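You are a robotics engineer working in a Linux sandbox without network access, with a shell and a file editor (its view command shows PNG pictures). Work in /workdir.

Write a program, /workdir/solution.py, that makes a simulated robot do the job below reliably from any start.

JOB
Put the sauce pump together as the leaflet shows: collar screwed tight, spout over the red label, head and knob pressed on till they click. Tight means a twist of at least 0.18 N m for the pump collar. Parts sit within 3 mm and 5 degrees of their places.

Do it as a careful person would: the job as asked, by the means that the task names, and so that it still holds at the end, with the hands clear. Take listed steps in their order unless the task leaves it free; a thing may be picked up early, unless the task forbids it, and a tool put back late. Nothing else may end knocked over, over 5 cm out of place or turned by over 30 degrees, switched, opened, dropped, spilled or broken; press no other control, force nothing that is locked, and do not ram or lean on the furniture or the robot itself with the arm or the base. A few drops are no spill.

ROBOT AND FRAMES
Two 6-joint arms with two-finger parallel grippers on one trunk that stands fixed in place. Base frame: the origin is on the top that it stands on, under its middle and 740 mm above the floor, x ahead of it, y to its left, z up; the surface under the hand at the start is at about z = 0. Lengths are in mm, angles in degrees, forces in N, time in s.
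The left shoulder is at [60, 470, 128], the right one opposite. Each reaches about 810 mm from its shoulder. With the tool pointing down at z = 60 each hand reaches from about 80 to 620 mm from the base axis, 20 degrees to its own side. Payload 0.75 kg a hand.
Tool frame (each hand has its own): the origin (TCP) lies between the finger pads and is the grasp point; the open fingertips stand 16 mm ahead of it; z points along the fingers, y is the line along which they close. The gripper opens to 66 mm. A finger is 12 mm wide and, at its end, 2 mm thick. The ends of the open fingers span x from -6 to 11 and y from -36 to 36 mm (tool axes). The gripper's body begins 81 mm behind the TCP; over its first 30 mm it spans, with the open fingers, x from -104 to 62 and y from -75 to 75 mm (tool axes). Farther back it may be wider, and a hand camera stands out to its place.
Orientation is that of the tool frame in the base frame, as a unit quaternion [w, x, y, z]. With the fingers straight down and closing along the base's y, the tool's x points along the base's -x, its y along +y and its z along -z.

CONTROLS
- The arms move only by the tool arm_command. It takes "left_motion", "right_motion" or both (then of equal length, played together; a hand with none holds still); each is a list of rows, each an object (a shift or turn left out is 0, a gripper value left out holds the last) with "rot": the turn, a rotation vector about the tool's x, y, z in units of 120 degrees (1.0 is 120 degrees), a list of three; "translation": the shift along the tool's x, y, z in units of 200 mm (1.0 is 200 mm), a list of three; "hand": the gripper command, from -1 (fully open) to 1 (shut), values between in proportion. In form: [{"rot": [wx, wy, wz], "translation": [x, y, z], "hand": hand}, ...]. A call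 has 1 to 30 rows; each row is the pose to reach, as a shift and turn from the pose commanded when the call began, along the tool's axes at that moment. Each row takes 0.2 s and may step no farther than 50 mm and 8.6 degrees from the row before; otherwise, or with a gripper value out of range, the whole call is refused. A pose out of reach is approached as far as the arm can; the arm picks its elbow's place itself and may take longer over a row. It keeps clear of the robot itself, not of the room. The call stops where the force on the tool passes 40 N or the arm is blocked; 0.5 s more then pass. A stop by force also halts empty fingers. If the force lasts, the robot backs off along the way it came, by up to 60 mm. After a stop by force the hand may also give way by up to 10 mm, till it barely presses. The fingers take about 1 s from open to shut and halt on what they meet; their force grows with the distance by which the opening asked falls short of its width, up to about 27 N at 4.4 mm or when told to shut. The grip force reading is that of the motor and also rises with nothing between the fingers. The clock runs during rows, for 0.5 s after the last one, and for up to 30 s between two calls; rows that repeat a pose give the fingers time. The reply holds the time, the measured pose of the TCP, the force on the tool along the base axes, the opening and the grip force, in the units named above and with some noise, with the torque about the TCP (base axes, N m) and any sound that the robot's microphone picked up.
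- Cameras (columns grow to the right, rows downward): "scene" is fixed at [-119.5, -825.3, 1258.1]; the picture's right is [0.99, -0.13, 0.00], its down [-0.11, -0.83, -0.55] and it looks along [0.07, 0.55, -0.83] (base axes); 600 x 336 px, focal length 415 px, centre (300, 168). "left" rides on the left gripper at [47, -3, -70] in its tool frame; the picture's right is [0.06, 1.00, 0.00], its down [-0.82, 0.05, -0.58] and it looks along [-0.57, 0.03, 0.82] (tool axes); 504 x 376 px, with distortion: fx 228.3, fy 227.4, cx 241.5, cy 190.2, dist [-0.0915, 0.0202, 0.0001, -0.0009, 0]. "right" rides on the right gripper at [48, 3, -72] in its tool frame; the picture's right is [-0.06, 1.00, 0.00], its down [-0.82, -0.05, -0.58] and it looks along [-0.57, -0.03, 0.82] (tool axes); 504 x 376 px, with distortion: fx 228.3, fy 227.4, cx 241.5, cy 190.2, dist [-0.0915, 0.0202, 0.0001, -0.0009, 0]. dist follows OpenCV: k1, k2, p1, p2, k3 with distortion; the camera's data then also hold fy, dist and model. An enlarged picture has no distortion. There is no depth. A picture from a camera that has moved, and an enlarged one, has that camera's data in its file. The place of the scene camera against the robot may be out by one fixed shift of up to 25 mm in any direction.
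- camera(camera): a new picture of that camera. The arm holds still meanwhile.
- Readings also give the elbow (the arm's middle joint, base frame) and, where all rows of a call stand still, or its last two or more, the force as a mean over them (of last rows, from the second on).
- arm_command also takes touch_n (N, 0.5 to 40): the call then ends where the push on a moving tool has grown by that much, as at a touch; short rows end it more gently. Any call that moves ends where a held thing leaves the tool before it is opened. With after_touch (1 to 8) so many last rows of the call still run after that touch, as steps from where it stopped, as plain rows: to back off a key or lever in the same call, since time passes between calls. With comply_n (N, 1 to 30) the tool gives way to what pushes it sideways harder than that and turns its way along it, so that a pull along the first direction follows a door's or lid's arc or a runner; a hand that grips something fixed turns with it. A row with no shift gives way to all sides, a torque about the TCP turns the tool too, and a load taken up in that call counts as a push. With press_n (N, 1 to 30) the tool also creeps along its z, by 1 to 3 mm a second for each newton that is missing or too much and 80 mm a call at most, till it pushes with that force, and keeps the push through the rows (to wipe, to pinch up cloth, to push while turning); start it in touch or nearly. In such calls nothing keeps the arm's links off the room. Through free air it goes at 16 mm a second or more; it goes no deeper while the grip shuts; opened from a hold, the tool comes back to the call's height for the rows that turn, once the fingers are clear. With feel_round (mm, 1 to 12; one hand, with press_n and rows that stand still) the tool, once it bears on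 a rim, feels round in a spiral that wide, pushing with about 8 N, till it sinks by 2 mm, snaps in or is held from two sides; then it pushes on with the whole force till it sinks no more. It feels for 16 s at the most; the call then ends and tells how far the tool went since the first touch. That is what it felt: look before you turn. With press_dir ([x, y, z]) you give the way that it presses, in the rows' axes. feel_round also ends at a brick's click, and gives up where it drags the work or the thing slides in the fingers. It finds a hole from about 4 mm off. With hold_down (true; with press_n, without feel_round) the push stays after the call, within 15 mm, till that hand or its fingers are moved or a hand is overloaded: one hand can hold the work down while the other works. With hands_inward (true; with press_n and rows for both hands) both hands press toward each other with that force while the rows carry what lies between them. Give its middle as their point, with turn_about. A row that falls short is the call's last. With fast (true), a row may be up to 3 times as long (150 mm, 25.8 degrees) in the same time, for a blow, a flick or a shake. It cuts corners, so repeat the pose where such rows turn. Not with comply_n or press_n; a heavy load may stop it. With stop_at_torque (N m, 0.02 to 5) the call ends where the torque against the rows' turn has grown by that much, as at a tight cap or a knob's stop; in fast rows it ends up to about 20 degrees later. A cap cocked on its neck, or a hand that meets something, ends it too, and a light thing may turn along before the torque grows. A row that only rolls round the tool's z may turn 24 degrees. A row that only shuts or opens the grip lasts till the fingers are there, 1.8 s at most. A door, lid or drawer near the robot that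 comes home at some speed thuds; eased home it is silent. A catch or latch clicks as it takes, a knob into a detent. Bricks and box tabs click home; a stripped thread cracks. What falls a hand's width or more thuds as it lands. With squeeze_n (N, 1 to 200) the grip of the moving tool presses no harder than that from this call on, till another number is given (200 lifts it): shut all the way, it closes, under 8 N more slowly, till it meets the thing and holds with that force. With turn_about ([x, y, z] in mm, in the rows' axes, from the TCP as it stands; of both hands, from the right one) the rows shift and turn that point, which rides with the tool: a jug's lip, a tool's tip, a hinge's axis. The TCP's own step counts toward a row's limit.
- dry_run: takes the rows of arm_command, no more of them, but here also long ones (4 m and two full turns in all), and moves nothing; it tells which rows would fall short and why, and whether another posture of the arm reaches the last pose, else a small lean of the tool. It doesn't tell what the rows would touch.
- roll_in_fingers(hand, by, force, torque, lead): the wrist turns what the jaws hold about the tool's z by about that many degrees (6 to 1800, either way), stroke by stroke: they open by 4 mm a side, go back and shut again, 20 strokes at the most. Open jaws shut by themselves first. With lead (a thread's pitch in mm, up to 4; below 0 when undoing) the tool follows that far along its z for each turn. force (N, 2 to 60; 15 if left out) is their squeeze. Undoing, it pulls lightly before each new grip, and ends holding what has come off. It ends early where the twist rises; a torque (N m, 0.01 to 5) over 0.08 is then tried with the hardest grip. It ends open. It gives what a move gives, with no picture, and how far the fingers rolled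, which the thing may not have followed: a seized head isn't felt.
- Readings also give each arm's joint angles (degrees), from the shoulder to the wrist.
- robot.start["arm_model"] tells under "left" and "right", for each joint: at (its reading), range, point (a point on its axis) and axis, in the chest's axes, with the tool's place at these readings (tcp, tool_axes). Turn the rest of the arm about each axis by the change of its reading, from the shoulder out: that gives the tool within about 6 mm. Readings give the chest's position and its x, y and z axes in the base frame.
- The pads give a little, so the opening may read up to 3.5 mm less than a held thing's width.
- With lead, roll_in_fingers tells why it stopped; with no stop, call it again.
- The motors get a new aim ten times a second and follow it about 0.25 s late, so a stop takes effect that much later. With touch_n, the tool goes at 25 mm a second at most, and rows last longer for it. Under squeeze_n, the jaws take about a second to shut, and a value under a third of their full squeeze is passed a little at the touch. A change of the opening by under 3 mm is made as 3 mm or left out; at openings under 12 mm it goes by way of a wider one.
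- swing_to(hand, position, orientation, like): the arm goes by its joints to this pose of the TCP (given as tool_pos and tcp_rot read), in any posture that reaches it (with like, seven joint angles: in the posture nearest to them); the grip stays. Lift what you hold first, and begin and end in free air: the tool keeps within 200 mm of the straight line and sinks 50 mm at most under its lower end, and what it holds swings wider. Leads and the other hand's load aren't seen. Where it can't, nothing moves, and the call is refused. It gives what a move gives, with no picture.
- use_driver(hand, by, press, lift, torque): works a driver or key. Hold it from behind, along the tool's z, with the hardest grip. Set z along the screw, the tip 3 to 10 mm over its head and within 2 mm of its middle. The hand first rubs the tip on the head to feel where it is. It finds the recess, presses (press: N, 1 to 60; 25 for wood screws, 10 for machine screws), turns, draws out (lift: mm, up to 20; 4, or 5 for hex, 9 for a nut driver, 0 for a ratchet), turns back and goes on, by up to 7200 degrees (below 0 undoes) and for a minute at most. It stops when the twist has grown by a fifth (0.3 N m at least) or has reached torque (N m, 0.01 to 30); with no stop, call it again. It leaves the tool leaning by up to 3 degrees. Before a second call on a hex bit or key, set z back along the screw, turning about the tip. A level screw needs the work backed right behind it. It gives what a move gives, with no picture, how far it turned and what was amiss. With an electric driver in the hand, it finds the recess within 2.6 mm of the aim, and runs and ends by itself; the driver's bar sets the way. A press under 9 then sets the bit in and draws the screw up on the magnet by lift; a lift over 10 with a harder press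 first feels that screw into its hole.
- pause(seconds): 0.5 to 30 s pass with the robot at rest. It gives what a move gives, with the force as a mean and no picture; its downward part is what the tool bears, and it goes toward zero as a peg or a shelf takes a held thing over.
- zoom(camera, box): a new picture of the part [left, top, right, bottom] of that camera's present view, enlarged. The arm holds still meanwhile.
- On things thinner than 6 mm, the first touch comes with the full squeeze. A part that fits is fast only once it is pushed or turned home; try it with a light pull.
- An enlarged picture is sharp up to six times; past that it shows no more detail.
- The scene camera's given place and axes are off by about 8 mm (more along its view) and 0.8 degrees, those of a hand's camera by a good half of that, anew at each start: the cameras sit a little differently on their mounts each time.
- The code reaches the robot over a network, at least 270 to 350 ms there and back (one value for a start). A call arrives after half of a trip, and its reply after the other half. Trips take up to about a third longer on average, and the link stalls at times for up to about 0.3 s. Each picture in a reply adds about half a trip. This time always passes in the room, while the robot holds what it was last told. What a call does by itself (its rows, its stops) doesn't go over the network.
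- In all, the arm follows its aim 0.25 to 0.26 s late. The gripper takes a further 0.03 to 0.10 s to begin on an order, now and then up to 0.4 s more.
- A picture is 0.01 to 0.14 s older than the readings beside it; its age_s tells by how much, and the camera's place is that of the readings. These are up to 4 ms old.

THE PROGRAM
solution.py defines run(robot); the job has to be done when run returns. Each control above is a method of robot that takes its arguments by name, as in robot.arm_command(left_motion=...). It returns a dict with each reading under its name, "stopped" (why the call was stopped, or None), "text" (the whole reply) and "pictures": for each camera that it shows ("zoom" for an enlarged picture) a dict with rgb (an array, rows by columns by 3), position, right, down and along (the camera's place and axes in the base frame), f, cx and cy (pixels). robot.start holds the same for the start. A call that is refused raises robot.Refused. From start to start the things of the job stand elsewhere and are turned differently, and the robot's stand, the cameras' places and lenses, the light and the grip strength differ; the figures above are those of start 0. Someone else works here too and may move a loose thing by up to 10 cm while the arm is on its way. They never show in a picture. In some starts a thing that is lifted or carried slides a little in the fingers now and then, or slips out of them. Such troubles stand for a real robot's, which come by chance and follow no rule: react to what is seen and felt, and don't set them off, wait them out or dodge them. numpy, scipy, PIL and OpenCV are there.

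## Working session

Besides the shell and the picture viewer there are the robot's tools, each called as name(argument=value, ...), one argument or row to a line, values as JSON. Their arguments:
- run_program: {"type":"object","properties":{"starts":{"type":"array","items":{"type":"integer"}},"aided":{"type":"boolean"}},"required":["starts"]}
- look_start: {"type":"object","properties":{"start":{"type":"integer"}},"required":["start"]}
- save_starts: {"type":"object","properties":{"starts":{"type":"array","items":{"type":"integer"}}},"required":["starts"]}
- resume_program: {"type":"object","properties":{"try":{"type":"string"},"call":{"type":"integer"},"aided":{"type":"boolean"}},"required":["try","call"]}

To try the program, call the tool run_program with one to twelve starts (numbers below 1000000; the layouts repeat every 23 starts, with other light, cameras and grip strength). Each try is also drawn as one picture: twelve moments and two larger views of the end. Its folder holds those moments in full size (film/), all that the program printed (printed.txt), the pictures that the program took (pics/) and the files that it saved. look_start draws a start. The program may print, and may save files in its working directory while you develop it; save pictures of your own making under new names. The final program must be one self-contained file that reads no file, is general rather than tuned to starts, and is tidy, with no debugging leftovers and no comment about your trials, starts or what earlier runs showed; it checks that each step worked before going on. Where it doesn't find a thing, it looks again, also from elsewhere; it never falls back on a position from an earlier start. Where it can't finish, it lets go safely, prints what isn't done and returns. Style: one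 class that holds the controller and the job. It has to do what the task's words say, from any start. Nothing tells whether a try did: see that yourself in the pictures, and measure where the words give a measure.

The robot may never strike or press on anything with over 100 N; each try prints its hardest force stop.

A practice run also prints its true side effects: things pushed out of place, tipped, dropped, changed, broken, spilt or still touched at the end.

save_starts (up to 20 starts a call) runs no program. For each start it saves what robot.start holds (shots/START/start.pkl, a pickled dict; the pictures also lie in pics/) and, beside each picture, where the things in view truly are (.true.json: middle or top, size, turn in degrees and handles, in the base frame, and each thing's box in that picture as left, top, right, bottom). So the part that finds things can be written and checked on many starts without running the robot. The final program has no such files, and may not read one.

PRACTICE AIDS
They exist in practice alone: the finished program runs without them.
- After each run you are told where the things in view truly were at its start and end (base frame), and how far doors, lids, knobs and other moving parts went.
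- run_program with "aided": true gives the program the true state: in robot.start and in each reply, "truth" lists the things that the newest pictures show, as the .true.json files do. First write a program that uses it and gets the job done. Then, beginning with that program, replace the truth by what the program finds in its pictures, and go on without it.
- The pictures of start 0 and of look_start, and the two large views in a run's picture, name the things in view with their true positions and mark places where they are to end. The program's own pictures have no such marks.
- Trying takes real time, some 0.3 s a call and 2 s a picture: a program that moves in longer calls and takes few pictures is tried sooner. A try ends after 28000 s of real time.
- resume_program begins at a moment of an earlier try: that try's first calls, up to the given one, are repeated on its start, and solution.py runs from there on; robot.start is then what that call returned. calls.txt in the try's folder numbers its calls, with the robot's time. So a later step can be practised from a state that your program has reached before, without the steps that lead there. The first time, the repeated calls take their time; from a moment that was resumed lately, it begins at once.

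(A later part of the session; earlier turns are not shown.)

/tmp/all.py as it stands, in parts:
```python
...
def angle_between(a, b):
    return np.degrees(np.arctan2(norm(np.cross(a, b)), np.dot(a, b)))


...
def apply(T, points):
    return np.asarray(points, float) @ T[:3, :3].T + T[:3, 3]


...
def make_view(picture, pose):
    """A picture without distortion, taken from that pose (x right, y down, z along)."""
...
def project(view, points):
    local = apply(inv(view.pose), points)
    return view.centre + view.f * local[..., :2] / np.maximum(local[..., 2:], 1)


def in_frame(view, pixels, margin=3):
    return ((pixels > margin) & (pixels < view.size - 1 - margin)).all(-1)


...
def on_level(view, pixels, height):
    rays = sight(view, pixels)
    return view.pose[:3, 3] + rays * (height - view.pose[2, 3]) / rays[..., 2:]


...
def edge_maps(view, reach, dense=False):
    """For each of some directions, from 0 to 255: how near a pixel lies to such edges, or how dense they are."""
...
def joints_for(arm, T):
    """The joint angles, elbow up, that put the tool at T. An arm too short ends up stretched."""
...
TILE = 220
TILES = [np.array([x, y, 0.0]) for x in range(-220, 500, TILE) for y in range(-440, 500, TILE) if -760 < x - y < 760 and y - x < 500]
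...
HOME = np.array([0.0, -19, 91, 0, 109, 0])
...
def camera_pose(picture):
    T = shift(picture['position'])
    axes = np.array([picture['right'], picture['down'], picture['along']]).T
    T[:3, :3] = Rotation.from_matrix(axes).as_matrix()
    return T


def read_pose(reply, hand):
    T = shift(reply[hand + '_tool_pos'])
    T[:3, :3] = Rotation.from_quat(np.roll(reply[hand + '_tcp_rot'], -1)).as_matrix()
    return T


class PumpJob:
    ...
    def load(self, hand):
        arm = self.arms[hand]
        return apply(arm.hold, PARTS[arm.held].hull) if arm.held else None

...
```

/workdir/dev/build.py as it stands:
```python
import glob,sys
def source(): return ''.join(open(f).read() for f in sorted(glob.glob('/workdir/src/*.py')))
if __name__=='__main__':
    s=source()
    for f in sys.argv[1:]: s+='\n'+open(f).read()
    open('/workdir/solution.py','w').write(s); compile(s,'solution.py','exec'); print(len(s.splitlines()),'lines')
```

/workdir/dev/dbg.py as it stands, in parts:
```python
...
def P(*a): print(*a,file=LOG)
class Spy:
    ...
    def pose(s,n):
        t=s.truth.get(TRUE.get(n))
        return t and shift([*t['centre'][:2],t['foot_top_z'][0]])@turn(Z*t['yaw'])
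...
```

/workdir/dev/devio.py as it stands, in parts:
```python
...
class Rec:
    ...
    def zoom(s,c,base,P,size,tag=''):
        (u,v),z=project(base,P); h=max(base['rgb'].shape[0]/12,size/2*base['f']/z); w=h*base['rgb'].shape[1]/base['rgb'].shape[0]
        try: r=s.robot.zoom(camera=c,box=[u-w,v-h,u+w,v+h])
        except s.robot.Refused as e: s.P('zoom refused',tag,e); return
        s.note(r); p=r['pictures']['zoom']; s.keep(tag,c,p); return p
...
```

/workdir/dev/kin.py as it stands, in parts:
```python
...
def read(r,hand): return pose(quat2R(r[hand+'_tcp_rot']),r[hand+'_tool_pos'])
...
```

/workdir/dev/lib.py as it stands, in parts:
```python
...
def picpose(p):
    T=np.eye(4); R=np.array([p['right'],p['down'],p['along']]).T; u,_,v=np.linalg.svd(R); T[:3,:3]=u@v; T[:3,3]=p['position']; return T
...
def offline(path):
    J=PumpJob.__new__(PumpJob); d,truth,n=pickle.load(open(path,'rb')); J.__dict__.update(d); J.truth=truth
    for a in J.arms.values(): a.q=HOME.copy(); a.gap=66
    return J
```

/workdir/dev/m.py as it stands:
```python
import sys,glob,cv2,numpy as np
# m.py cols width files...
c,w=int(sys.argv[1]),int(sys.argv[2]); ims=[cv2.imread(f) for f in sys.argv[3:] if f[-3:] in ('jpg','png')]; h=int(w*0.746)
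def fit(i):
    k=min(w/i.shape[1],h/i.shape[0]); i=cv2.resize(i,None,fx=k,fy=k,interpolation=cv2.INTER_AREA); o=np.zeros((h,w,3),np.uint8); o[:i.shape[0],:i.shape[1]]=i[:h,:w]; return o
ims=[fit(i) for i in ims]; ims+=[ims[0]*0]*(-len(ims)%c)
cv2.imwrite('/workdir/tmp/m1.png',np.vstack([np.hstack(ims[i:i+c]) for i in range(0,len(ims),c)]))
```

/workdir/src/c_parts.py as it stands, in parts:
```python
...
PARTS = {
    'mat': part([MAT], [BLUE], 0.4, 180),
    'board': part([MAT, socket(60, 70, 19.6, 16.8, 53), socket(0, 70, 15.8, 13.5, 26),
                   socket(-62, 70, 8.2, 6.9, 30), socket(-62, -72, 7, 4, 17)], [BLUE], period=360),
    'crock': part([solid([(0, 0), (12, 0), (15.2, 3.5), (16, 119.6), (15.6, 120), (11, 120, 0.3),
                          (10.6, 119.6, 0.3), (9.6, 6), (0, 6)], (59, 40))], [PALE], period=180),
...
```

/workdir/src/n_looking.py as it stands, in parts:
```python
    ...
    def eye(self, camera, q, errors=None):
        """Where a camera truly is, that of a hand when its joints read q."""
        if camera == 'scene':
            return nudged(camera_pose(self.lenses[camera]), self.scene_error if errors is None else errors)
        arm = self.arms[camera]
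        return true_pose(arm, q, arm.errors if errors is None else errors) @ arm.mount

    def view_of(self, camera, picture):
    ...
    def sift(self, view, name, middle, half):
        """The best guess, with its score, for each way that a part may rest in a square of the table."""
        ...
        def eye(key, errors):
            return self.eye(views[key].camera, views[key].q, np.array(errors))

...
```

```bash
cd /workdir; ls runs/025_start12/pics | head -8; ls runs/025_start12/pics | wc -l; du -sh runs; df -h /workdir | tail -1; grep "ball\|spring" runs/025_start12/log.txt | cut -c1-140 | awk '{split($5,a,"/"); if (a[1]>0.24 || $4=="scene") print}' | head -50
```

```text
000_left.json
000_left.png
000_right.json
000_right.png
000_scene.json
000_scene.png
001_left.json
001_left.png
360
1.7G	runs
/dev/vda        252G  3.3G   78G   4% /
  fit 83 spring scene 0.10/0.10 593 moved [ 0.8  3.6  0.  -0.  -0.  -0.1] tilt 90.0 vs truth [ -1.4  77.1 -19.5] 0
  fit 84 spring scene 0.12/0.12 537 moved [0.1 0.8 0.  0.  0.  0. ] tilt 0.0 vs truth [ 27.  149.7   0. ] 0
  fit 85 spring scene 0.20/0.20 572 moved [-1.7  0.7 -0.4  5.5 10.2  0.1] tilt 11.6 vs truth [ -27.2 -105.9    7.6] 0
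  fit 86 spring scene 0.17/0.17 412 moved [-0.6  1.3  0.1 -0.   0.  -0.9] tilt 90.0 vs truth [-639.9  -52.3  -19.5] 0
  fit 87 spring scene 0.41/0.41 566 moved [ -2.4   1.2  -0.1  -2.4 -11.6  -1.2] tilt 78.2 vs truth [ -4.2  -0.7 -19.7] 0
  fit 88 spring scene 0.75/0.00 112 moved [ 0.3  1.4 -0.1  0.1  0.  -0. ] tilt 0.1 vs truth [-261.1 -405.9   -0.1] 0
  fit 89 ball scene 0.35/0.35 48 moved [-3.  -0.   0.2  0.   0.  -0. ] tilt 0.0 vs truth [-50.   53.   -0.3] 33
  fit 90 ball scene 0.36/0.36 48 moved [ 3.2 -0.  -0.2  0.   0.  -0. ] tilt 0.0 vs truth [-13.7 159.8  -8.7] 33
  fit 91 ball scene 0.37/0.00 32 moved [-3.3 12.2  1.3 -4.4  0.   0.4] tilt 4.4 vs truth [-695.2   52.1   -7.2] 33
  fit 92 ball scene 0.23/0.23 48 moved [-2.3 -0.1  0.1 -0.  -0.  -0. ] tilt 0.0 vs truth [-40.6 279.3  -8.4] 33
  fit 93 ball scene 0.38/0.38 32 moved [ 1.5  2.  -0.9 -0.7  0.4 -0.1] tilt 0.8 vs truth [-661.3 -567.7   -9.4] 33
  fit 94 ball scene 0.33/0.33 32 moved [ 1.9 -1.1 -0.2  0.   0.  -0. ] tilt 0.0 vs truth [-461.9  253.5   -8.7] 33
  fit 111 ball left 0.37/0.37 59 moved [36.4 -6.5  1.3  8.   4.6 -0.6] tilt 9.2 vs truth [ 22.7 153.3  -7.4] 33
  fit 118 spring left 0.48/0.48 694 moved [-1.1  0.1 -2.6 -0.5 -0.9  0. ] tilt 1.1 vs truth [-131.2 -179.7    5.4] 0
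  fit 120 ball left 0.43/0.00 12 moved [-2.9  2.   0.5  0.1  0.  -0.2] tilt 0.1 vs truth [-297.   -18.9   -8. ] 33
  fit 130 spring left 0.27/0.27 558 moved [ 4.7 -0.3 -3.   9.8 15.1  0.3] tilt 17.9 vs truth [-298.  -214.7   -3. ] 0
  fit 142 spring left 0.45/0.45 189 moved [-3.1 21.2  2.9 -4.2 -8.2  1.1] tilt 81.2 vs truth [-435.8   35.3  -16.7] 0
  fit 154 spring right 0.30/0.30 816 moved [-6.3  7.  -0.2  7.3 10.3  0.3] tilt 12.6 vs truth [-111.9 -505.1   -0.2] 0
  fit 155 ball right 0.41/0.00 12 moved [-1.8 -2.9  0.4 -0.  -0.   0.7] tilt 0.1 vs truth [-152.8 -485.2   -8.1] 33
  fit 159 spring right 0.85/0.00 84 moved [-17.4  -7.8  -0.3   0.1  -0.1   0.1] tilt 90.0 vs truth [ -59.1 -246.1  -11.9] 0
  fit 160 ball right 0.26/0.26 61 moved [ 0.3  1.9  0.1 -0.  -0.   0. ] tilt 0.0 vs truth [  41.4 -207.4   -8.4] 33
  fit 164 spring right 0.73/0.00 135 moved [-1.6 -4.4  0.6  3.   5.  -0.4] tilt 5.8 vs truth [-410.2 -647.3    8.6] 0
  fit 165 spring right 0.26/0.25 273 moved [-3.2 -9.2  1.6  3.9 -1.1 -0.4] tilt 86.0 vs truth [-388.  -652.7  -17.9] 0
  fit 166 ball right 0.36/0.00 22 moved [-2.2  0.3  0.1  0.  -0.   0. ] tilt 0.0 vs truth [-365.9 -479.    -8.4] 33
  fit 173 spring left 0.27/0.27 784 moved [-0.8  5.8 -0.4 10.5  5.6  0.2] tilt 11.9 vs truth [ 15.1 -12.5  -0.4] 0
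  fit 175 ball left 0.37/0.37 64 moved [ 3.4 -4.8 -0.2  0.   0.   0. ] tilt 0.0 vs truth [ 11.7 164.9  -8.7] 33
  fit 178 ball left 0.25/0.25 120 moved [ 9.5 -9.1 -0.   0.   0.  -0. ] tilt 0.0 vs truth [ 21.2 155.8  -8.7] 33
  fit 189 spring left 0.28/0.28 680 moved [-9.2  1.6 -0.1 -4.1 -0.6  0.4] tilt 4.2 vs truth [-54.2 148.3  -0.1] 0
  fit 196 ball left 0.35/0.35 72 moved [ -9.7  -1.5   2.7 -16.  -22.2   2.4] tilt 27.4 vs truth [-572.   164.5   -5.8] 33
  fit 207 ball left 0.36/0.00 24 moved [ 0.3  0.3 -0.  -0.   0.   0. ] tilt 0.0 vs truth [-452.4  177.9   -8.5] 33
  fit 222 spring left 0.31/0.31 810 moved [-0.5 -0.7 -0.9 -5.1 12.3 -0.2] tilt 13.3 vs truth [-19.7  89.3  -0.9] 0
  fit 238 ball right 0.25/0.25 64 moved [-1.4  1.5 -0.  -0.   0.   0. ] tilt 0.0 vs truth [-528.5 -667.3   -8.5] 33
  ERR ball [360.0, 158.0, 16.0] 33 None 
  ERR spring [376.0, 316.0, 31.0] 0 None 
```

```bash
cd /workdir; f=runs/025_start12/fits; ls $f/01[0-2]*spring.jpg $f/017*.jpg; python3 dev/m.py 4 400 $f/0087*.jpg $f/0090*.jpg $f/0111*.jpg $f/0118*.jpg $f/0173*.jpg $f/0175*.jpg $f/0142*.jpg $f/0089*.jpg;  grep "fit 10[0-9]\|fit 11[0-9]" runs/025_start12/log.txt | cut -c1-140
```

```text
runs/025_start12/fits/0100_036_spring.jpg
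runs/025_start12/fits/0118_040_spring.jpg
runs/025_start12/fits/0119_041_spring.jpg
runs/025_start12/fits/0124_043_spring.jpg
runs/025_start12/fits/0129_045_spring.jpg
runs/025_start12/fits/0173_063_spring.jpg
runs/025_start12/fits/0174_064_spring.jpg
runs/025_start12/fits/0175_065_ball.jpg
runs/025_start12/fits/0178_066_ball.jpg
  fit 100 spring left 0.23/0.23 605 moved [-4.7 -2.2  0.1 -0.  -0.   0.8] tilt 78.2 vs truth [ -8.9  -2.9 -19.6] 0
  fit 106 ball right 0.20/0.20 104 moved [-17.  -17.8   2.7   7.8  -3.6   0.8] tilt 7.8 vs truth [-678.3 -585.5   -6.7] 33
  fit 111 ball left 0.37/0.37 59 moved [36.4 -6.5  1.3  8.   4.6 -0.6] tilt 9.2 vs truth [ 22.7 153.3  -7.4] 33
  fit 114 ball left 0.16/0.00 65 moved [10.1  3.9  0.1 -0.   0.  -0. ] tilt 0.0 vs truth [-39.9  56.9  -0.3] 33
  fit 118 spring left 0.48/0.48 694 moved [-1.1  0.1 -2.6 -0.5 -0.9  0. ] tilt 1.1 vs truth [-131.2 -179.7    5.4] 0
  fit 119 spring left 0.07/0.07 641 moved [-3.6 -0.3  0.1 -0.   0.  -0.9] tilt 90.0 vs truth [-295.1 -203.1  -19.4] 0
```

View /workdir/tmp/m1.png

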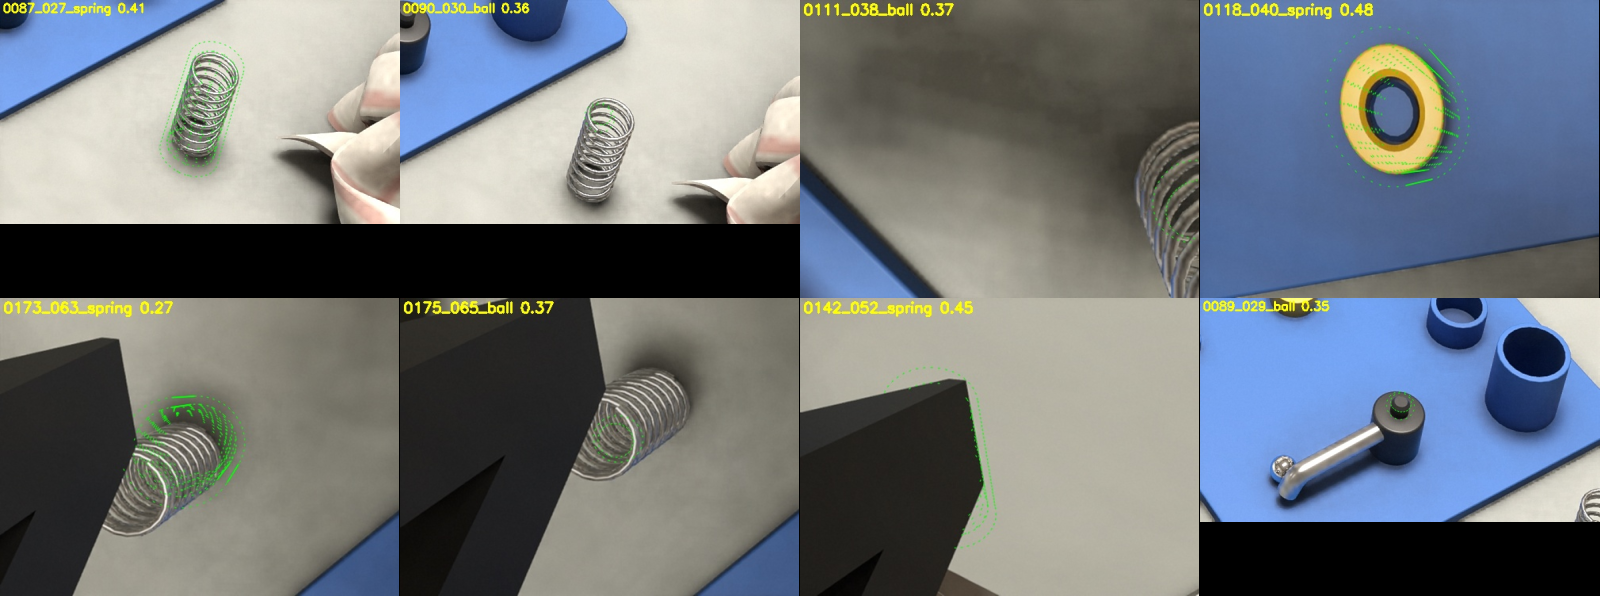

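```bash
cd /workdir; ls runs/025_start12/pics | sed -n 60,110p | grep png | tr '\n' ' '; cat runs/025_start12/pics/060_zoom.json; python3 - <<'E'
import json,glob,numpy as np
for s in range(23):
    d={}
    for f in glob.glob(f'/workdir/shots/{s}/pics/*.true.json')+glob.glob(f'/workdir/shots/{s}/*.true.json'):
        t=json.load(open(f)); t=t if isinstance(t,list) else t['things']
        d.update({a['name']:a for a in t})
    b=d.get('blue peg board'); a=np.radians(b['yaw']); R=np.array([[np.cos(a),np.sin(a)],[-np.sin(a),np.cos(a)]])
    print(s,*[f"{n.split()[-1]}:{tuple((R@(np.array(d[n]['centre'][:2])-b['centre'][:2])).round().astype(int).tolist())}z{d[n]['centre'][2]:.0f}" if n in d else n.split()[-1]+':-' for n in ('valve ball','portion ring','spout head','pump spring','pump piston')])
E
```

```text
061_right.png 063_right.png 066_zoom.png 068_zoom.png 069_zoom.png 070_zoom.png 071_zoom.png 072_zoom.png 073_zoom.png 074_zoom.png 075_zoom.png 076_zoom.png 077_zoom.png 078_zoom.png 079_zoom.png 080_zoom.png 081_zoom.png 083_zoom.png 084_zoom.png 085_zoom.png 086_zoom.png 087_zoom.png 088_zoom.png 089_zoom.png 090_zoom.png 092_zoom.png 0 ball:(-18, -68)z16 ring:(-49, -16)z15 head:(48, -38)z28 spring:(-138, 90)z12 piston:(-310, 49)z43
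1 ball:(-27, -82)z16 ring:(-62, 0)z15 head:(37, -16)z18 spring:(-23, 150)z31 piston:(-165, 52)z43
2 ball:(-36, -69)z16 ring:(-62, 0)z15 head:(13, -17)z23 spring:(-129, 224)z31 piston:(56, 199)z43
3 ball:(-62, -72)z23 ring:(-19, -62)z15 head:(48, -38)z28 spring:(-148, 77)z31 piston:(148, 173)z43
4 ball:(-50, -12)z16 ring:(-22, -88)z15 head:(-45, 29)z18 spring:(38, 225)z31 piston:(-259, -165)z43
5 ball:(-7, -86)z16 ring:(-62, 0)z15 head:(37, 7)z18 spring:(-245, 88)z31 piston:(-166, 45)z10
6 ball:(-37, -64)z16 ring:(-62, 0)z15 head:(48, -38)z28 spring:(-107, -148)z31 piston:(95, -13)z51
7 ball:(-28, -70)z16 ring:(-62, 0)z15 head:(54, -17)z18 spring:(147, 79)z12 piston:(-229, 114)z43
8 ball:(-62, -71)z23 ring:(-62, 0)z15 head:(45, -37)z18 spring:(-274, 26)z31 piston:(-268, 77)z43
9 ball:- ring:(-62, 0)z15 head:(17, -17)z18 spring:(63, 161)z31 piston:(-141, 141)z43
10 ball:(-62, -72)z23 ring:(-11, -52)z15 head:(49, 38)z18 spring:(-156, 124)z31 piston:(57, 115)z51
11 ball:(-62, -71)z23 ring:(-23, -75)z15 head:(48, -38)z28 spring:(-137, 161)z31 piston:(-145, 235)z43
12 ball:(36, -72)z16 ring:(-62, 0)z15 head:(48, -39)z28 spring:(157, 34)z31 piston:(-215, 94)z43
13 ball:(-28, -55)z16 ring:(-62, 0)z15 head:(47, -52)z18 spring:(-78, -150)z12 piston:(-191, 66)z43
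14 ball:(-64, 4)z26 ring:(-5, -83)z15 head:(48, -40)z28 spring:(-98, -141)z31 piston:(-28, 164)z43
15 ball:(15, -103)z16 ring:(4, -58)z15 head:(35, 14)z18 spring:(-199, 62)z31 piston:(-112, -146)z43
16 ball:(-62, -72)z23 ring:(-62, 0)z15 head:(28, -43)z18 spring:(-343, -88)z31 piston:(-187, 107)z43
17 ball:(-33, -66)z16 ring:(-63, 1)z15 head:(28, -3)z18 spring:(-8, 151)z12 piston:(-146, -58)z43
18 ball:(-53, -45)z16 ring:(-62, 0)z15 head:(-4, 36)z18 spring:(-132, -32)z12 piston:(-32, -165)z43
19 ball:(-56, -44)z16 ring:(-62, 0)z15 head:(8, -40)z18 spring:(90, 106)z39 piston:(-301, 80)z43
20 ball:(-33, -69)z16 ring:(-62, -1)z15 head:(1, 6)z18 spring:(-195, 66)z31 piston:(167, -10)z10
21 ball:(-61, -72)z23 ring:(-62, 0)z15 head:(31, -18)z18 spring:(-314, -148)z31 piston:(-98, 201)z43
22 ball:(-62, -72)z23 ring:(-62, -24)z15 head:(40, -20)z18 spring:(-32, -165)z31 piston:(23, 227)z43cat: runs/025_start12/pics/060_zoom.json: No such file or directory
```

```bash
cd /workdir; ls runs/025_start{5,13}/fits/*{head,board,ball,ring}.jpg | tr '\n' ' '; python3 dev/m.py 3 533 runs/025_start5/fits/0006*board.jpg runs/025_start13/fits/0006*board.jpg $(ls runs/025_start5/fits/*head.jpg | head -2) $(ls runs/025_start13/fits/*head.jpg | head -2)
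```

```text
runs/025_start13/fits/0006_001_board.jpg runs/025_start13/fits/0007_002_board.jpg runs/025_start13/fits/0008_003_board.jpg runs/025_start13/fits/0070_011_ring.jpg runs/025_start13/fits/0074_015_head.jpg runs/025_start13/fits/0076_017_spring.jpg runs/025_start13/fits/0077_018_spring.jpg runs/025_start13/fits/0078_019_spring.jpg runs/025_start13/fits/0079_020_spring.jpg runs/025_start13/fits/0080_021_spring.jpg runs/025_start13/fits/0081_022_spring.jpg runs/025_start13/fits/0082_023_ball.jpg runs/025_start13/fits/0085_024_spring.jpg runs/025_start13/fits/0089_025_spring.jpg runs/025_start13/fits/0090_026_spring.jpg runs/025_start13/fits/0093_027_spring.jpg runs/025_start13/fits/0097_028_spring.jpg runs/025_start13/fits/0098_029_spring.jpg runs/025_start13/fits/0102_030_spring.jpg runs/025_start13/fits/0103_031_spring.jpg runs/025_start13/fits/0107_032_spring.jpg runs/025_start13/fits/0108_033_spring.jpg runs/025_start13/fits/0112_034_spring.jpg runs/025_start13/fits/0113_035_spring.jpg runs/025_start13/fits/0119_036_spring.jpg runs/025_start13/fits/0120_037_spring.jpg runs/025_start13/fits/0124_038_spring.jpg runs/025_start13/fits/0125_039_spring.jpg runs/025_start13/fits/0129_040_spring.jpg runs/025_start13/fits/0130_041_spring.jpg runs/025_start13/fits/0137_042_spring.jpg runs/025_start13/fits/0138_043_spring.jpg runs/025_start13/fits/0144_044_spring.jpg runs/025_start13/fits/0149_045_spring.jpg runs/025_start13/fits/0150_046_spring.jpg runs/025_start13/fits/0154_047_spring.jpg runs/025_start13/fits/0158_048_spring.jpg runs/025_start13/fits/0159_049_spring.jpg runs/025_start13/fits/0165_050_spring.jpg runs/025_start13/fits/0166_051_spring.jpg runs/025_start13/fits/0171_052_spring.jpg runs/025_start13/fits/0174_053_spring.jpg runs/025_start13/fits/0180_054_spring.jpg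 runs/025_start13/fits/0184_055_spring.jpg runs/025_start13/fits/0185_056_spring.jpg runs/025_start13/fits/0279_089_ball.jpg runs/025_start13/fits/0281_090_ball.jpg runs/025_start13/fits/0286_091_ball.jpg runs/025_start13/fits/0288_092_ball.jpg runs/025_start13/fits/0291_094_ball.jpg runs/025_start13/fits/0294_095_ball.jpg runs/025_start13/fits/0296_096_ball.jpg runs/025_start13/fits/0303_098_ball.jpg runs/025_start13/fits/0323_099_spring.jpg runs/025_start13/fits/0324_100_spring.jpg runs/025_start13/fits/0325_101_spring.jpg runs/025_start13/fits/0326_102_spring.jpg runs/025_start13/fits/0327_103_spring.jpg runs/025_start13/fits/0328_104_spring.jpg runs/025_start13/fits/0332_105_spring.jpg runs/025_start13/fits/0333_106_spring.jpg runs/025_start13/fits/0337_107_spring.jpg runs/025_start13/fits/0338_108_spring.jpg runs/025_start13/fits/0341_109_spring.jpg runs/025_start13/fits/0344_110_spring.jpg runs/025_start13/fits/0348_111_spring.jpg runs/025_start13/fits/0350_112_spring.jpg runs/025_start13/fits/0357_113_spring.jpg runs/025_start13/fits/0360_114_spring.jpg runs/025_start13/fits/0363_116_spring.jpg runs/025_start13/fits/0365_117_spring.jpg runs/025_start13/fits/0374_118_spring.jpg runs/025_start13/fits/0382_120_spring.jpg runs/025_start5/fits/0006_001_board.jpg runs/025_start5/fits/0007_002_board.jpg runs/025_start5/fits/0008_003_board.jpg runs/025_start5/fits/0072_012_ring.jpg runs/025_start5/fits/0079_019_head.jpg runs/025_start5/fits/0086_026_spring.jpg runs/025_start5/fits/0087_027_ball.jpg runs/025_start5/fits/0278_072_ball.jpg runs/025_start5/fits/0280_073_ball.jpg runs/025_start5/fits/0287_074_ball.jpg runs/025_start5/fits/0290_075_ball.jpg runs/025_start5/fits/0293_077_ball.jpg runs/025_start5/fits/0301_078_ball.jpg runs/025_start5/fits/0303_079_ball.jpg runs/025_start5/fits/0310_081_ball.jpg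 runs/025_start5/fits/0314_082_spring.jpg runs/025_start5/fits/0316_083_spring.jpg runs/025_start5/fits/0323_084_spring.jpg runs/025_start5/fits/0325_085_spring.jpg runs/025_start5/fits/0328_087_spring.jpg runs/025_start5/fits/0332_088_spring.jpg runs/025_start5/fits/0341_089_spring.jpg runs/025_start5/fits/0348_091_spring.jpg runs/025_start5/fits/0486_116_ring.jpg runs/025_start5/fits/0488_117_ring.jpg runs/025_start5/fits/0494_118_ring.jpg runs/025_start5/fits/0496_119_ring.jpg runs/025_start5/fits/0499_121_ring.jpg runs/025_start5/fits/0505_122_ring.jpg runs/025_start5/fits/0517_123_ring.jpg runs/025_start5/fits/0524_125_ring.jpg runs/025_start5/fits/0525_126_ring.jpg runs/025_start5/fits/0526_127_ring.jpg runs/025_start5/fits/0527_128_ring.jpg runs/025_start5/fits/0528_129_ring.jpg runs/025_start5/fits/0531_130_ring.jpg runs/025_start5/fits/0543_132_ring.jpg runs/025_start5/fits/0544_133_ring.jpg runs/025_start5/fits/0545_134_ring.jpg runs/025_start5/fits/0546_135_ring.jpg runs/025_start5/fits/0547_136_ring.jpg runs/025_start5/fits/0553_138_ring.jpg runs/025_start5/fits/0554_139_ring.jpg runs/025_start5/fits/0555_140_ring.jpg runs/025_start5/fits/0556_141_ring.jpg runs/025_start5/fits/0559_142_ring.jpg runs/025_start5/fits/0573_144_ring.jpg runs/025_start5/fits/0574_145_ring.jpg runs/025_start5/fits/0575_146_ring.jpg runs/025_start5/fits/0576_147_ring.jpg runs/025_start5/fits/0577_148_ring.jpg runs/025_start5/fits/0583_150_ring.jpg runs/025_start5/fits/0584_151_ring.jpg runs/025_start5/fits/0585_152_ring.jpg runs/025_start5/fits/0586_153_ring.jpg runs/025_start5/fits/0590_154_ring.jpg runs/025_start5/fits/0603_156_ring.jpg runs/025_start5/fits/0604_157_ring.jpg runs/025_start5/fits/0605_158_ring.jpg runs/025_start5/fits/0606_159_ring.jpg runs/025_start5/fits/0612_161_ring.jpg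 runs/025_start5/fits/0613_162_ring.jpg runs/025_start5/fits/0614_163_ring.jpg runs/025_start5/fits/0615_164_ring.jpg runs/025_start5/fits/0618_165_ring.jpg runs/025_start5/fits/0629_167_ring.jpg runs/025_start5/fits/0630_168_ring.jpg runs/025_start5/fits/0631_169_ring.jpg runs/025_start5/fits/0632_170_ring.jpg runs/025_start5/fits/0638_172_ring.jpg runs/025_start5/fits/0639_173_ring.jpg runs/025_start5/fits/0640_174_ring.jpg runs/025_start5/fits/0641_175_ring.jpg runs/025_start5/fits/0644_176_ring.jpg runs/025_start5/fits/0658_178_ring.jpg runs/025_start5/fits/0659_179_ring.jpg runs/025_start5/fits/0660_180_ring.jpg runs/025_start5/fits/0661_181_ring.jpg runs/025_start5/fits/0667_183_ring.jpg runs/025_start5/fits/0668_184_ring.jpg runs/025_start5/fits/0669_185_ring.jpg runs/025_start5/fits/0670_186_ring.jpg runs/025_start5/fits/0674_187_ring.jpg runs/025_start5/fits/0687_189_ring.jpg runs/025_start5/fits/0688_190_ring.jpg runs/025_start5/fits/0689_191_ring.jpg runs/025_start5/fits/0690_192_ring.jpg 
```

View /workdir/tmp/m1.png

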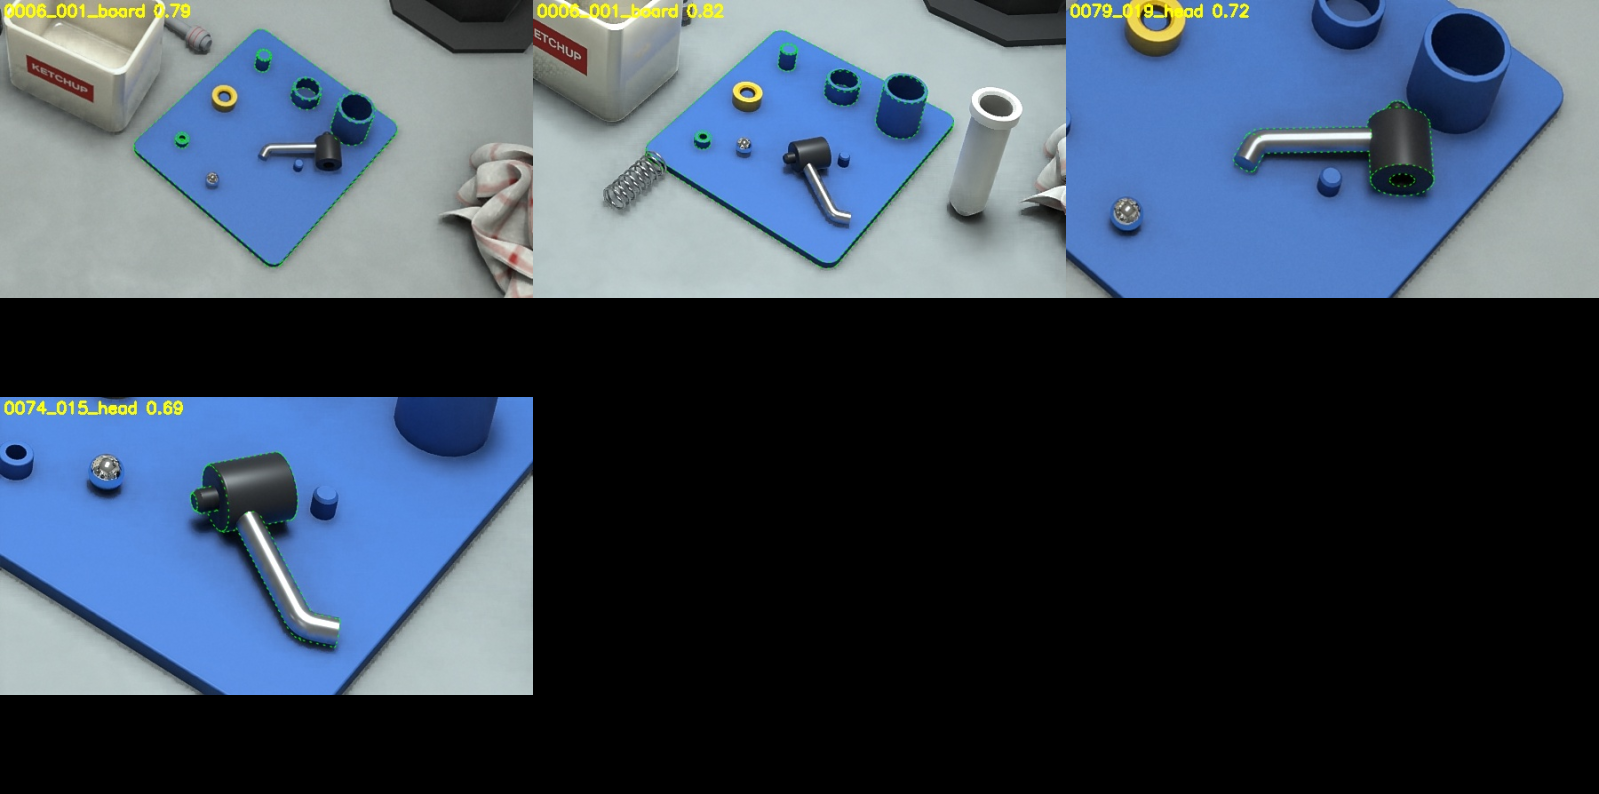

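```bash
cd /workdir; cat runs/025_start13/pics/070_zoom.json; cat > tmp/g2.py <<'E'
exec(open('/workdir/dev/lib.py').read())
import json,time
from PIL import Image
def tiles_of(run,J):
    out=[]
    for f in sorted(glob.glob(f'runs/{run}/pics/*zoom.json')):
        p=json.load(open(f))
        if p['position'][2]<900: continue
        p['rgb']=np.array(Image.open(f[:-4]+'png').convert('RGB')); v=make_view(p,J.eye('scene',None)); v.camera='scene'; v.f0=f
        m=on_level(v,v.size/2,50); k=np.argmin([norm((m-t)[:2]) for t in TILES])
        if norm((m-TILES[k])[:2])<40 and v.f<2000 and k not in [a for a,_ in out]: out.append((k,v))
    return out
if __name__=='__main__':
  for run in sys.argv[2:]:
    J=offline(glob.glob(f'runs/{run}/state_*found.pkl')[0]); name=sys.argv[1]
    t=pickle.load(open(sorted(glob.glob(f'runs/{run}/fits/*_{name}.pkl'))[0],'rb'))[-1]
    J.places.pop(name,None); G=[]
    if name=='spring': J.places.pop('ball',None)
    for k,v in tiles_of(run,J):
        for s,T in J.sift(v,name,TILES[k],TILE/2): G.append((s,apply(T,PARTS[name].middle),angle_between(Z,T[:3,2]),v.f0[-13:-10],v.f))
    print(run,t['centre'],t['tilt'])
    for s,m,a,f,ff in sorted(G,key=lambda g:-g[0])[:7]: print('  %.2f'%s,(m-t['centre']).round(),round(a),f,round(ff))
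E
python3 tmp/g2.py spring 025_start13 025_start12 025_start0 025_start5
```

```text
{"position": [1008.3, -85.9, 777.2], "right": [0.0688, 0.9976, 0.0], "down": [0.5925, -0.0408, -0.8046], "along": [-0.8026, 0.0553, -0.5939], "f": 1164.3, "cx": 531.3, "cy": 32.3, "age_s": 0.062}025_start13 [327.0, 30.0, 12.0] 90
025_start12 [375.0, 318.0, 31.0] 0
025_start0 [44.0, 86.0, 12.0] 90
  0.20 [ -44. -388.   19.] 0 077 1374
  0.17 [348. 344.  -1.] 90 085 1878
  0.17 [-103.  165.   -1.] 90 074 1681
  0.16 [216. 312.  -1.] 90 080 1857
  0.16 [-268.  229.   -1.] 90 082 1662
  0.16 [-182. -523.   19.] 0 089 1204
  0.15 [ -43. -389.   -1.] 90 077 1374
025_start5 [40.0, 80.0, 31.0] 0
  0.21 [ 3. -1.  0.] 0 070 1426
  0.21 [-14.   1. -20.] 90 070 1426
  0.19 [-348.  170.  -20.] 90 080 1647
  0.15 [-300. -530.  -20.] 90 087 1639
  0.14 [279. 375. -20.] 90 078 1217
  0.14 [132.  59. -20.] 90 071 1214
  0.13 [-316.  199.    0.] 0 080 1647
```

```bash
cd /workdir; sed -i "s/if p\['position'\]\[2\]<900: continue/if norm(np.subtract(p['position'],J.lenses['scene']['position']))>30: continue/" tmp/g2.py; python3 tmp/g2.py spring 025_start13 025_start12;  python3 tmp/g2.py ball 025_start12; python3 - <<'E'
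import sys; sys.argv=['x']; __name__='x'
exec(open('/workdir/tmp/g2.py').read())
ims=[]
for run in ('025_start13','025_start12','025_start0','025_start5'):
    J=offline(glob.glob(f'runs/{run}/state_*found.pkl')[0]); t=pickle.load(open(sorted(glob.glob(f'runs/{run}/fits/*_spring.pkl'))[0],'rb'))[-1]
    k,v=min(tiles_of(run,J),key=lambda kv:norm(TILES[kv[0]][:2]-t['centre'][:2]))
    c=project(v,np.array(t['centre'])).astype(int); 
    crop=lambda a:cv2.resize(cv2.getRectSubPix(a,(160,120),(float(c[0]),float(c[1]))),None,fx=2.5,fy=2.5)
    e=edge_maps(v,1).max(0)
    ims.append(np.vstack([crop(v.rgb[...,::-1].copy()),crop(np.dstack([e]*3))])); print(v.grain)
cv2.imwrite('tmp/m1.png',np.hstack(ims))
E
```

```text
025_start13 [327.0, 30.0, 12.0] 90
  0.26 [-659.  182.   -1.] 90 077 1757
  0.18 [-23. 408.  -1.] 90 075 1210
  0.16 [-6.  1. -1.] 90 066 1179
  0.15 [-639. -347.   -1.] 90 079 1725
  0.15 [-602.  239.   19.] 0 077 1757
  0.15 [-575. -465.   -1.] 90 084 1710
  0.13 [-133.   82.   -1.] 90 068 1195
025_start12 [375.0, 318.0, 31.0] 0
  0.21 [-639.  -54.  -20.] 90 079 1514
  0.17 [-261. -407.    0.] 0 069 1331
  0.16 [-532. -752.  -20.] 90 086 1678
  0.14 [-557. -443.  -12.] 90 081 1622
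  0.13 [-700. -713.    0.] 0 086 1678
  0.12 [-557. -429.  -20.] 90 076 1568
  0.12 [-268. -410.  -20.] 90 014 1347
025_start12 [360.0, 158.0, 16.0] 33
  0.27 [-692.   40.   -8.] 0 079 1514
  0.25 [-663. -570.   -8.] 0 086 1678
  0.23 [-464.  255.   -8.] 0 080 1225
  0.18 [-143.  -52.   -8.] 0 014 1347
  0.17 [-280.  -58.   -8.] 0 069 1331
  0.15 [-280.  -41.   -8.] 0 071 1279
  0.15 [-369. -478.   -8.] 0 074 1385
0.65142065
1.0832423
1.0803068
0.96040267
```

View /workdir/tmp/m1.png

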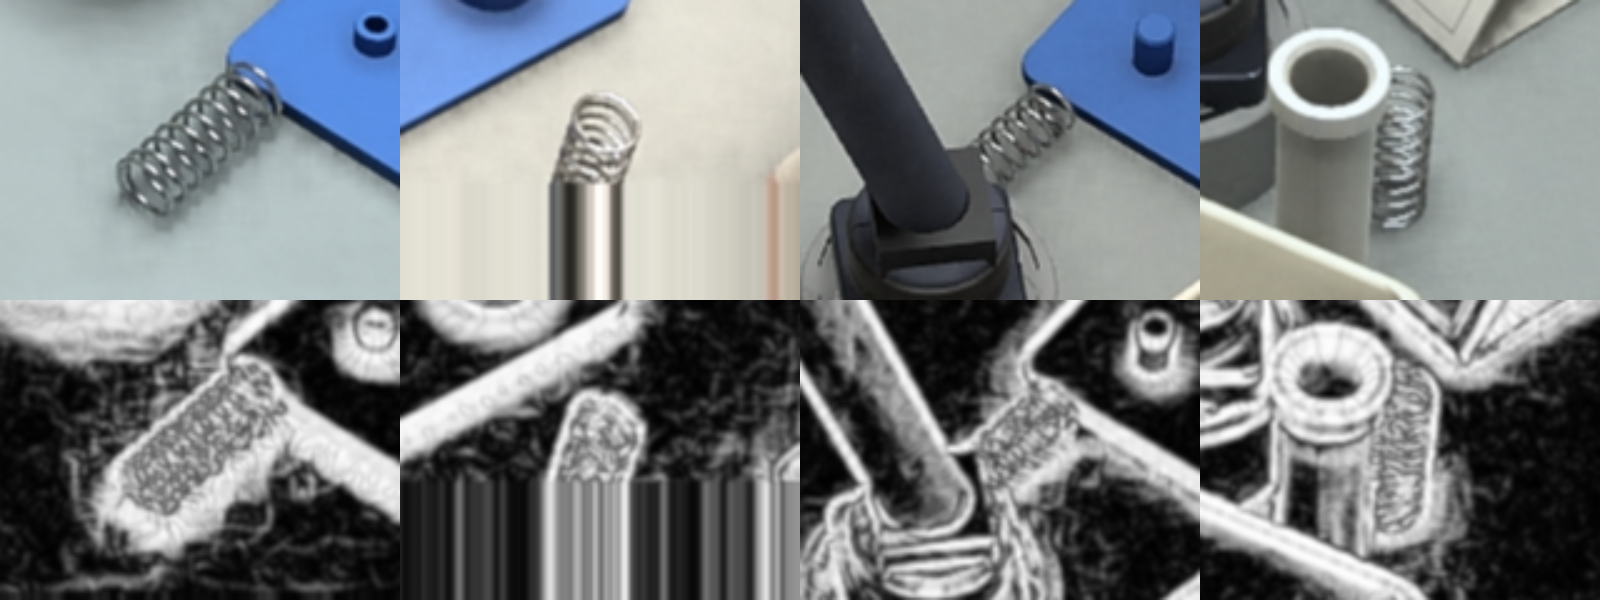

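```bash
cd /workdir; python3 - <<'E'
import sys; sys.argv=['x']; __name__='x'
exec(open('/workdir/tmp/g2.py').read())
rows=[]
for run in ('025_start13','025_start12','025_start0','025_start5'):
    J=offline(glob.glob(f'runs/{run}/state_*found.pkl')[0]); t=pickle.load(open(sorted(glob.glob(f'runs/{run}/fits/*_spring.pkl'))[0],'rb'))[-1]
    k,v=min(tiles_of(run,J),key=lambda kv:norm(TILES[kv[0]][:2]-t['centre'][:2]))
    grain=norm(TILES[k]-v.pose[:3,3])/v.f
    g=np.log(v.rgb.astype(np.float32).mean(2)+30)
    fine=np.abs(cv2.GaussianBlur(g,(0,0),0.6/grain)-cv2.GaussianBlur(g,(0,0),1.5/grain))
    m=cv2.medianBlur(np.clip(cv2.blur(fine,(3,3))*4000,0,255).astype(np.uint8),int(17/grain)|1)
    print(grain,np.percentile(m,[50,90,99]),m[tuple(project(v,np.array(t['centre'])).astype(int).clip(0,v.size-1)[::-1])])
    rows.append(np.hstack([cv2.resize(a,(400,224)) for a in (v.rgb[...,::-1],np.dstack([m]*3))]))
cv2.imwrite('tmp/m1.png',np.vstack([np.hstack(rows[:2]),np.hstack(rows[2:])]))
E
```

```text
0.9300671451223708 [  6. 107. 255.] 255
1.0635968014451864 [ 10. 108. 255.] 255
0.9934808940822781 [ 14. 166. 255.] 255
0.9082969452216405 [ 12. 149. 255.] 255
```

View /workdir/tmp/m1.png

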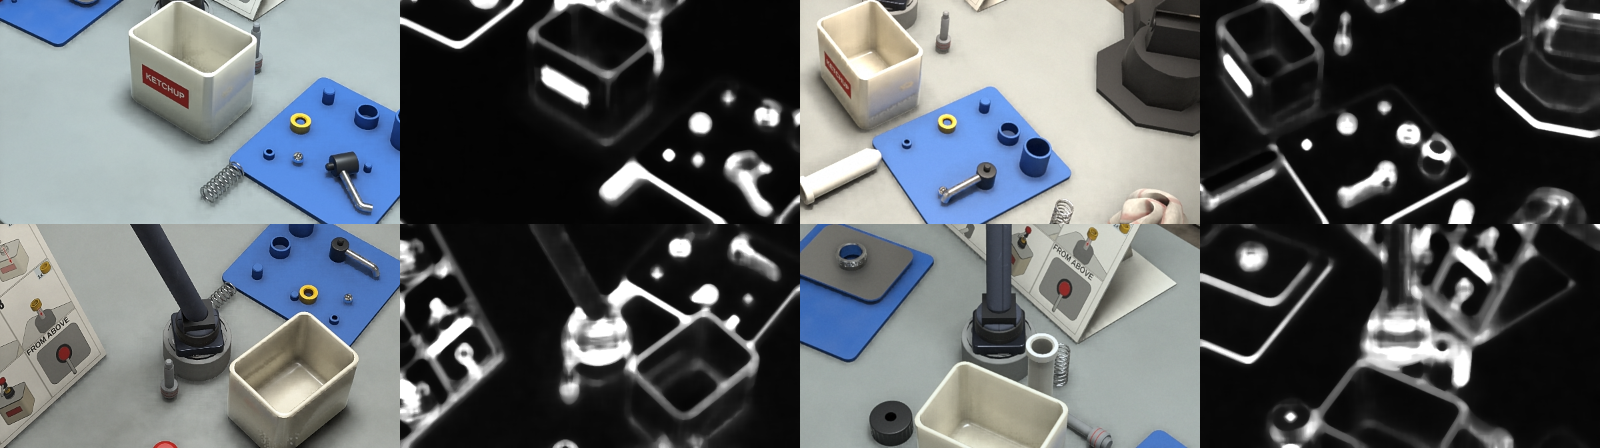

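```bash
cd /workdir; cat > tmp/g3.py <<'E'
exec(open('/workdir/dev/lib.py').read())
import json,time
from PIL import Image
def bench(run,name):
    J=offline(glob.glob(f'runs/{run}/state_*found.pkl')[0]); last=int(glob.glob(f'runs/{run}/state_*found.pkl')[0].split('_')[-2])
    fits={int(f.split('/')[-1][:4]):f for f in glob.glob(f'runs/{run}/fits/*.pkl')}
    calls=[int(l.split()[0]) for l in open(f'runs/{run}/calls.txt') if l.strip().endswith('zoom')]
    files=sorted(glob.glob(f'runs/{run}/pics/*zoom.json'))
    off=J.places['crock'][:3,3]-[*J.truth['sauce crock']['centre'][:2],0]
    J.places.pop(name,None)
    if name=='spring': J.places.pop('ball',None)
    t=None
    for n,f in zip(calls,files):
        if n>last: break
        later=[k for k in sorted(fits) if k>=n and fits[k].endswith(name+'.pkl')]
        if n in fits or n<62 or not later: continue
        t=pickle.load(open(fits[later[0]],'rb'))[-1]; c=np.array(t['centre'])+off
        p=json.load(open(f)); p['rgb']=np.array(Image.open(f[:-4]+'png').convert('RGB')); P=picpose(p)
        if norm(P[:3,3]-J.lenses['scene']['position'])<30: cam='scene'; v=make_view(p,J.eye('scene',None))
        else:
            cam=pickle.load(open(fits[min(k for k in fits if k>n)],'rb'))[0]['camera']
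            if cam=='scene': continue
            a=J.arms[cam]; m0=np.array(J.lenses[cam]['position'])
            st=pickle.load(open(f'shots/{run.split("start")[1]}/start.pkl','rb')); mount0=inv(read_pose(st,cam))@camera_pose(st['pictures'][cam])
            a.q=joints_for(a,P@inv(mount0)); v=J.view_of(cam,p)
        v.camera=cam
        if in_frame(v,project(v,c),10):
            mid=min(TILES,key=lambda m:norm((m-c)[:2]))
            G=J.sift(v,name,mid,TILE/2)
            print(run,name,n,cam,'%.1f px/mm'%(v.f/norm(c-v.pose[:3,3])),'truth tilt',t['tilt'],*['| %.2f %s %d'%(s,(apply(T,PARTS[name].middle)-c).round().astype(int),angle_between(Z,T[:3,2])) for s,T in sorted(G,key=lambda g:-g[0])[:3]])
            yield v,c
        for a in J.arms.values(): a.q=HOME.copy()
if __name__=='__main__':
    ims=[]
    for run in sys.argv[2:]:
        for v,c in bench(run,sys.argv[1]):
            c=project(v,c); ims.append(cv2.resize(cv2.getRectSubPix(v.rgb[...,::-1].copy(),(120,120),(float(c[0]),float(c[1]))),(200,200)))
    while len(ims)%8: ims.append(0*ims[0])
    cv2.imwrite('tmp/m1.png',np.vstack([np.hstack(ims[i:i+8]) for i in range(0,len(ims),8)]))
E
python3 tmp/g3.py ball 025_start12
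```

```text
025_start12 ball 66 scene 0.8 px/mm truth tilt 33 | 0.25 [-15 171  -8] 0
025_start12 ball 123 left 0.7 px/mm truth tilt 33 | 0.00 [76 61 -8] 0
025_start12 ball 134 left 0.9 px/mm truth tilt 33 | 0.00 [76 61 -8] 0
025_start12 ball 158 right 0.7 px/mm truth tilt 33 | 0.30 [ 29 146  -8] 0
025_start12 ball 172 left 0.8 px/mm truth tilt 33 | 0.36 [  3 168  -8] 0
025_start12 ball 187 left 0.5 px/mm truth tilt 33 | 0.29 [ 20 161  -8] 0
025_start12 ball 221 left 0.5 px/mm truth tilt 33 | 0.29 [ 14 127  -8] 0
```

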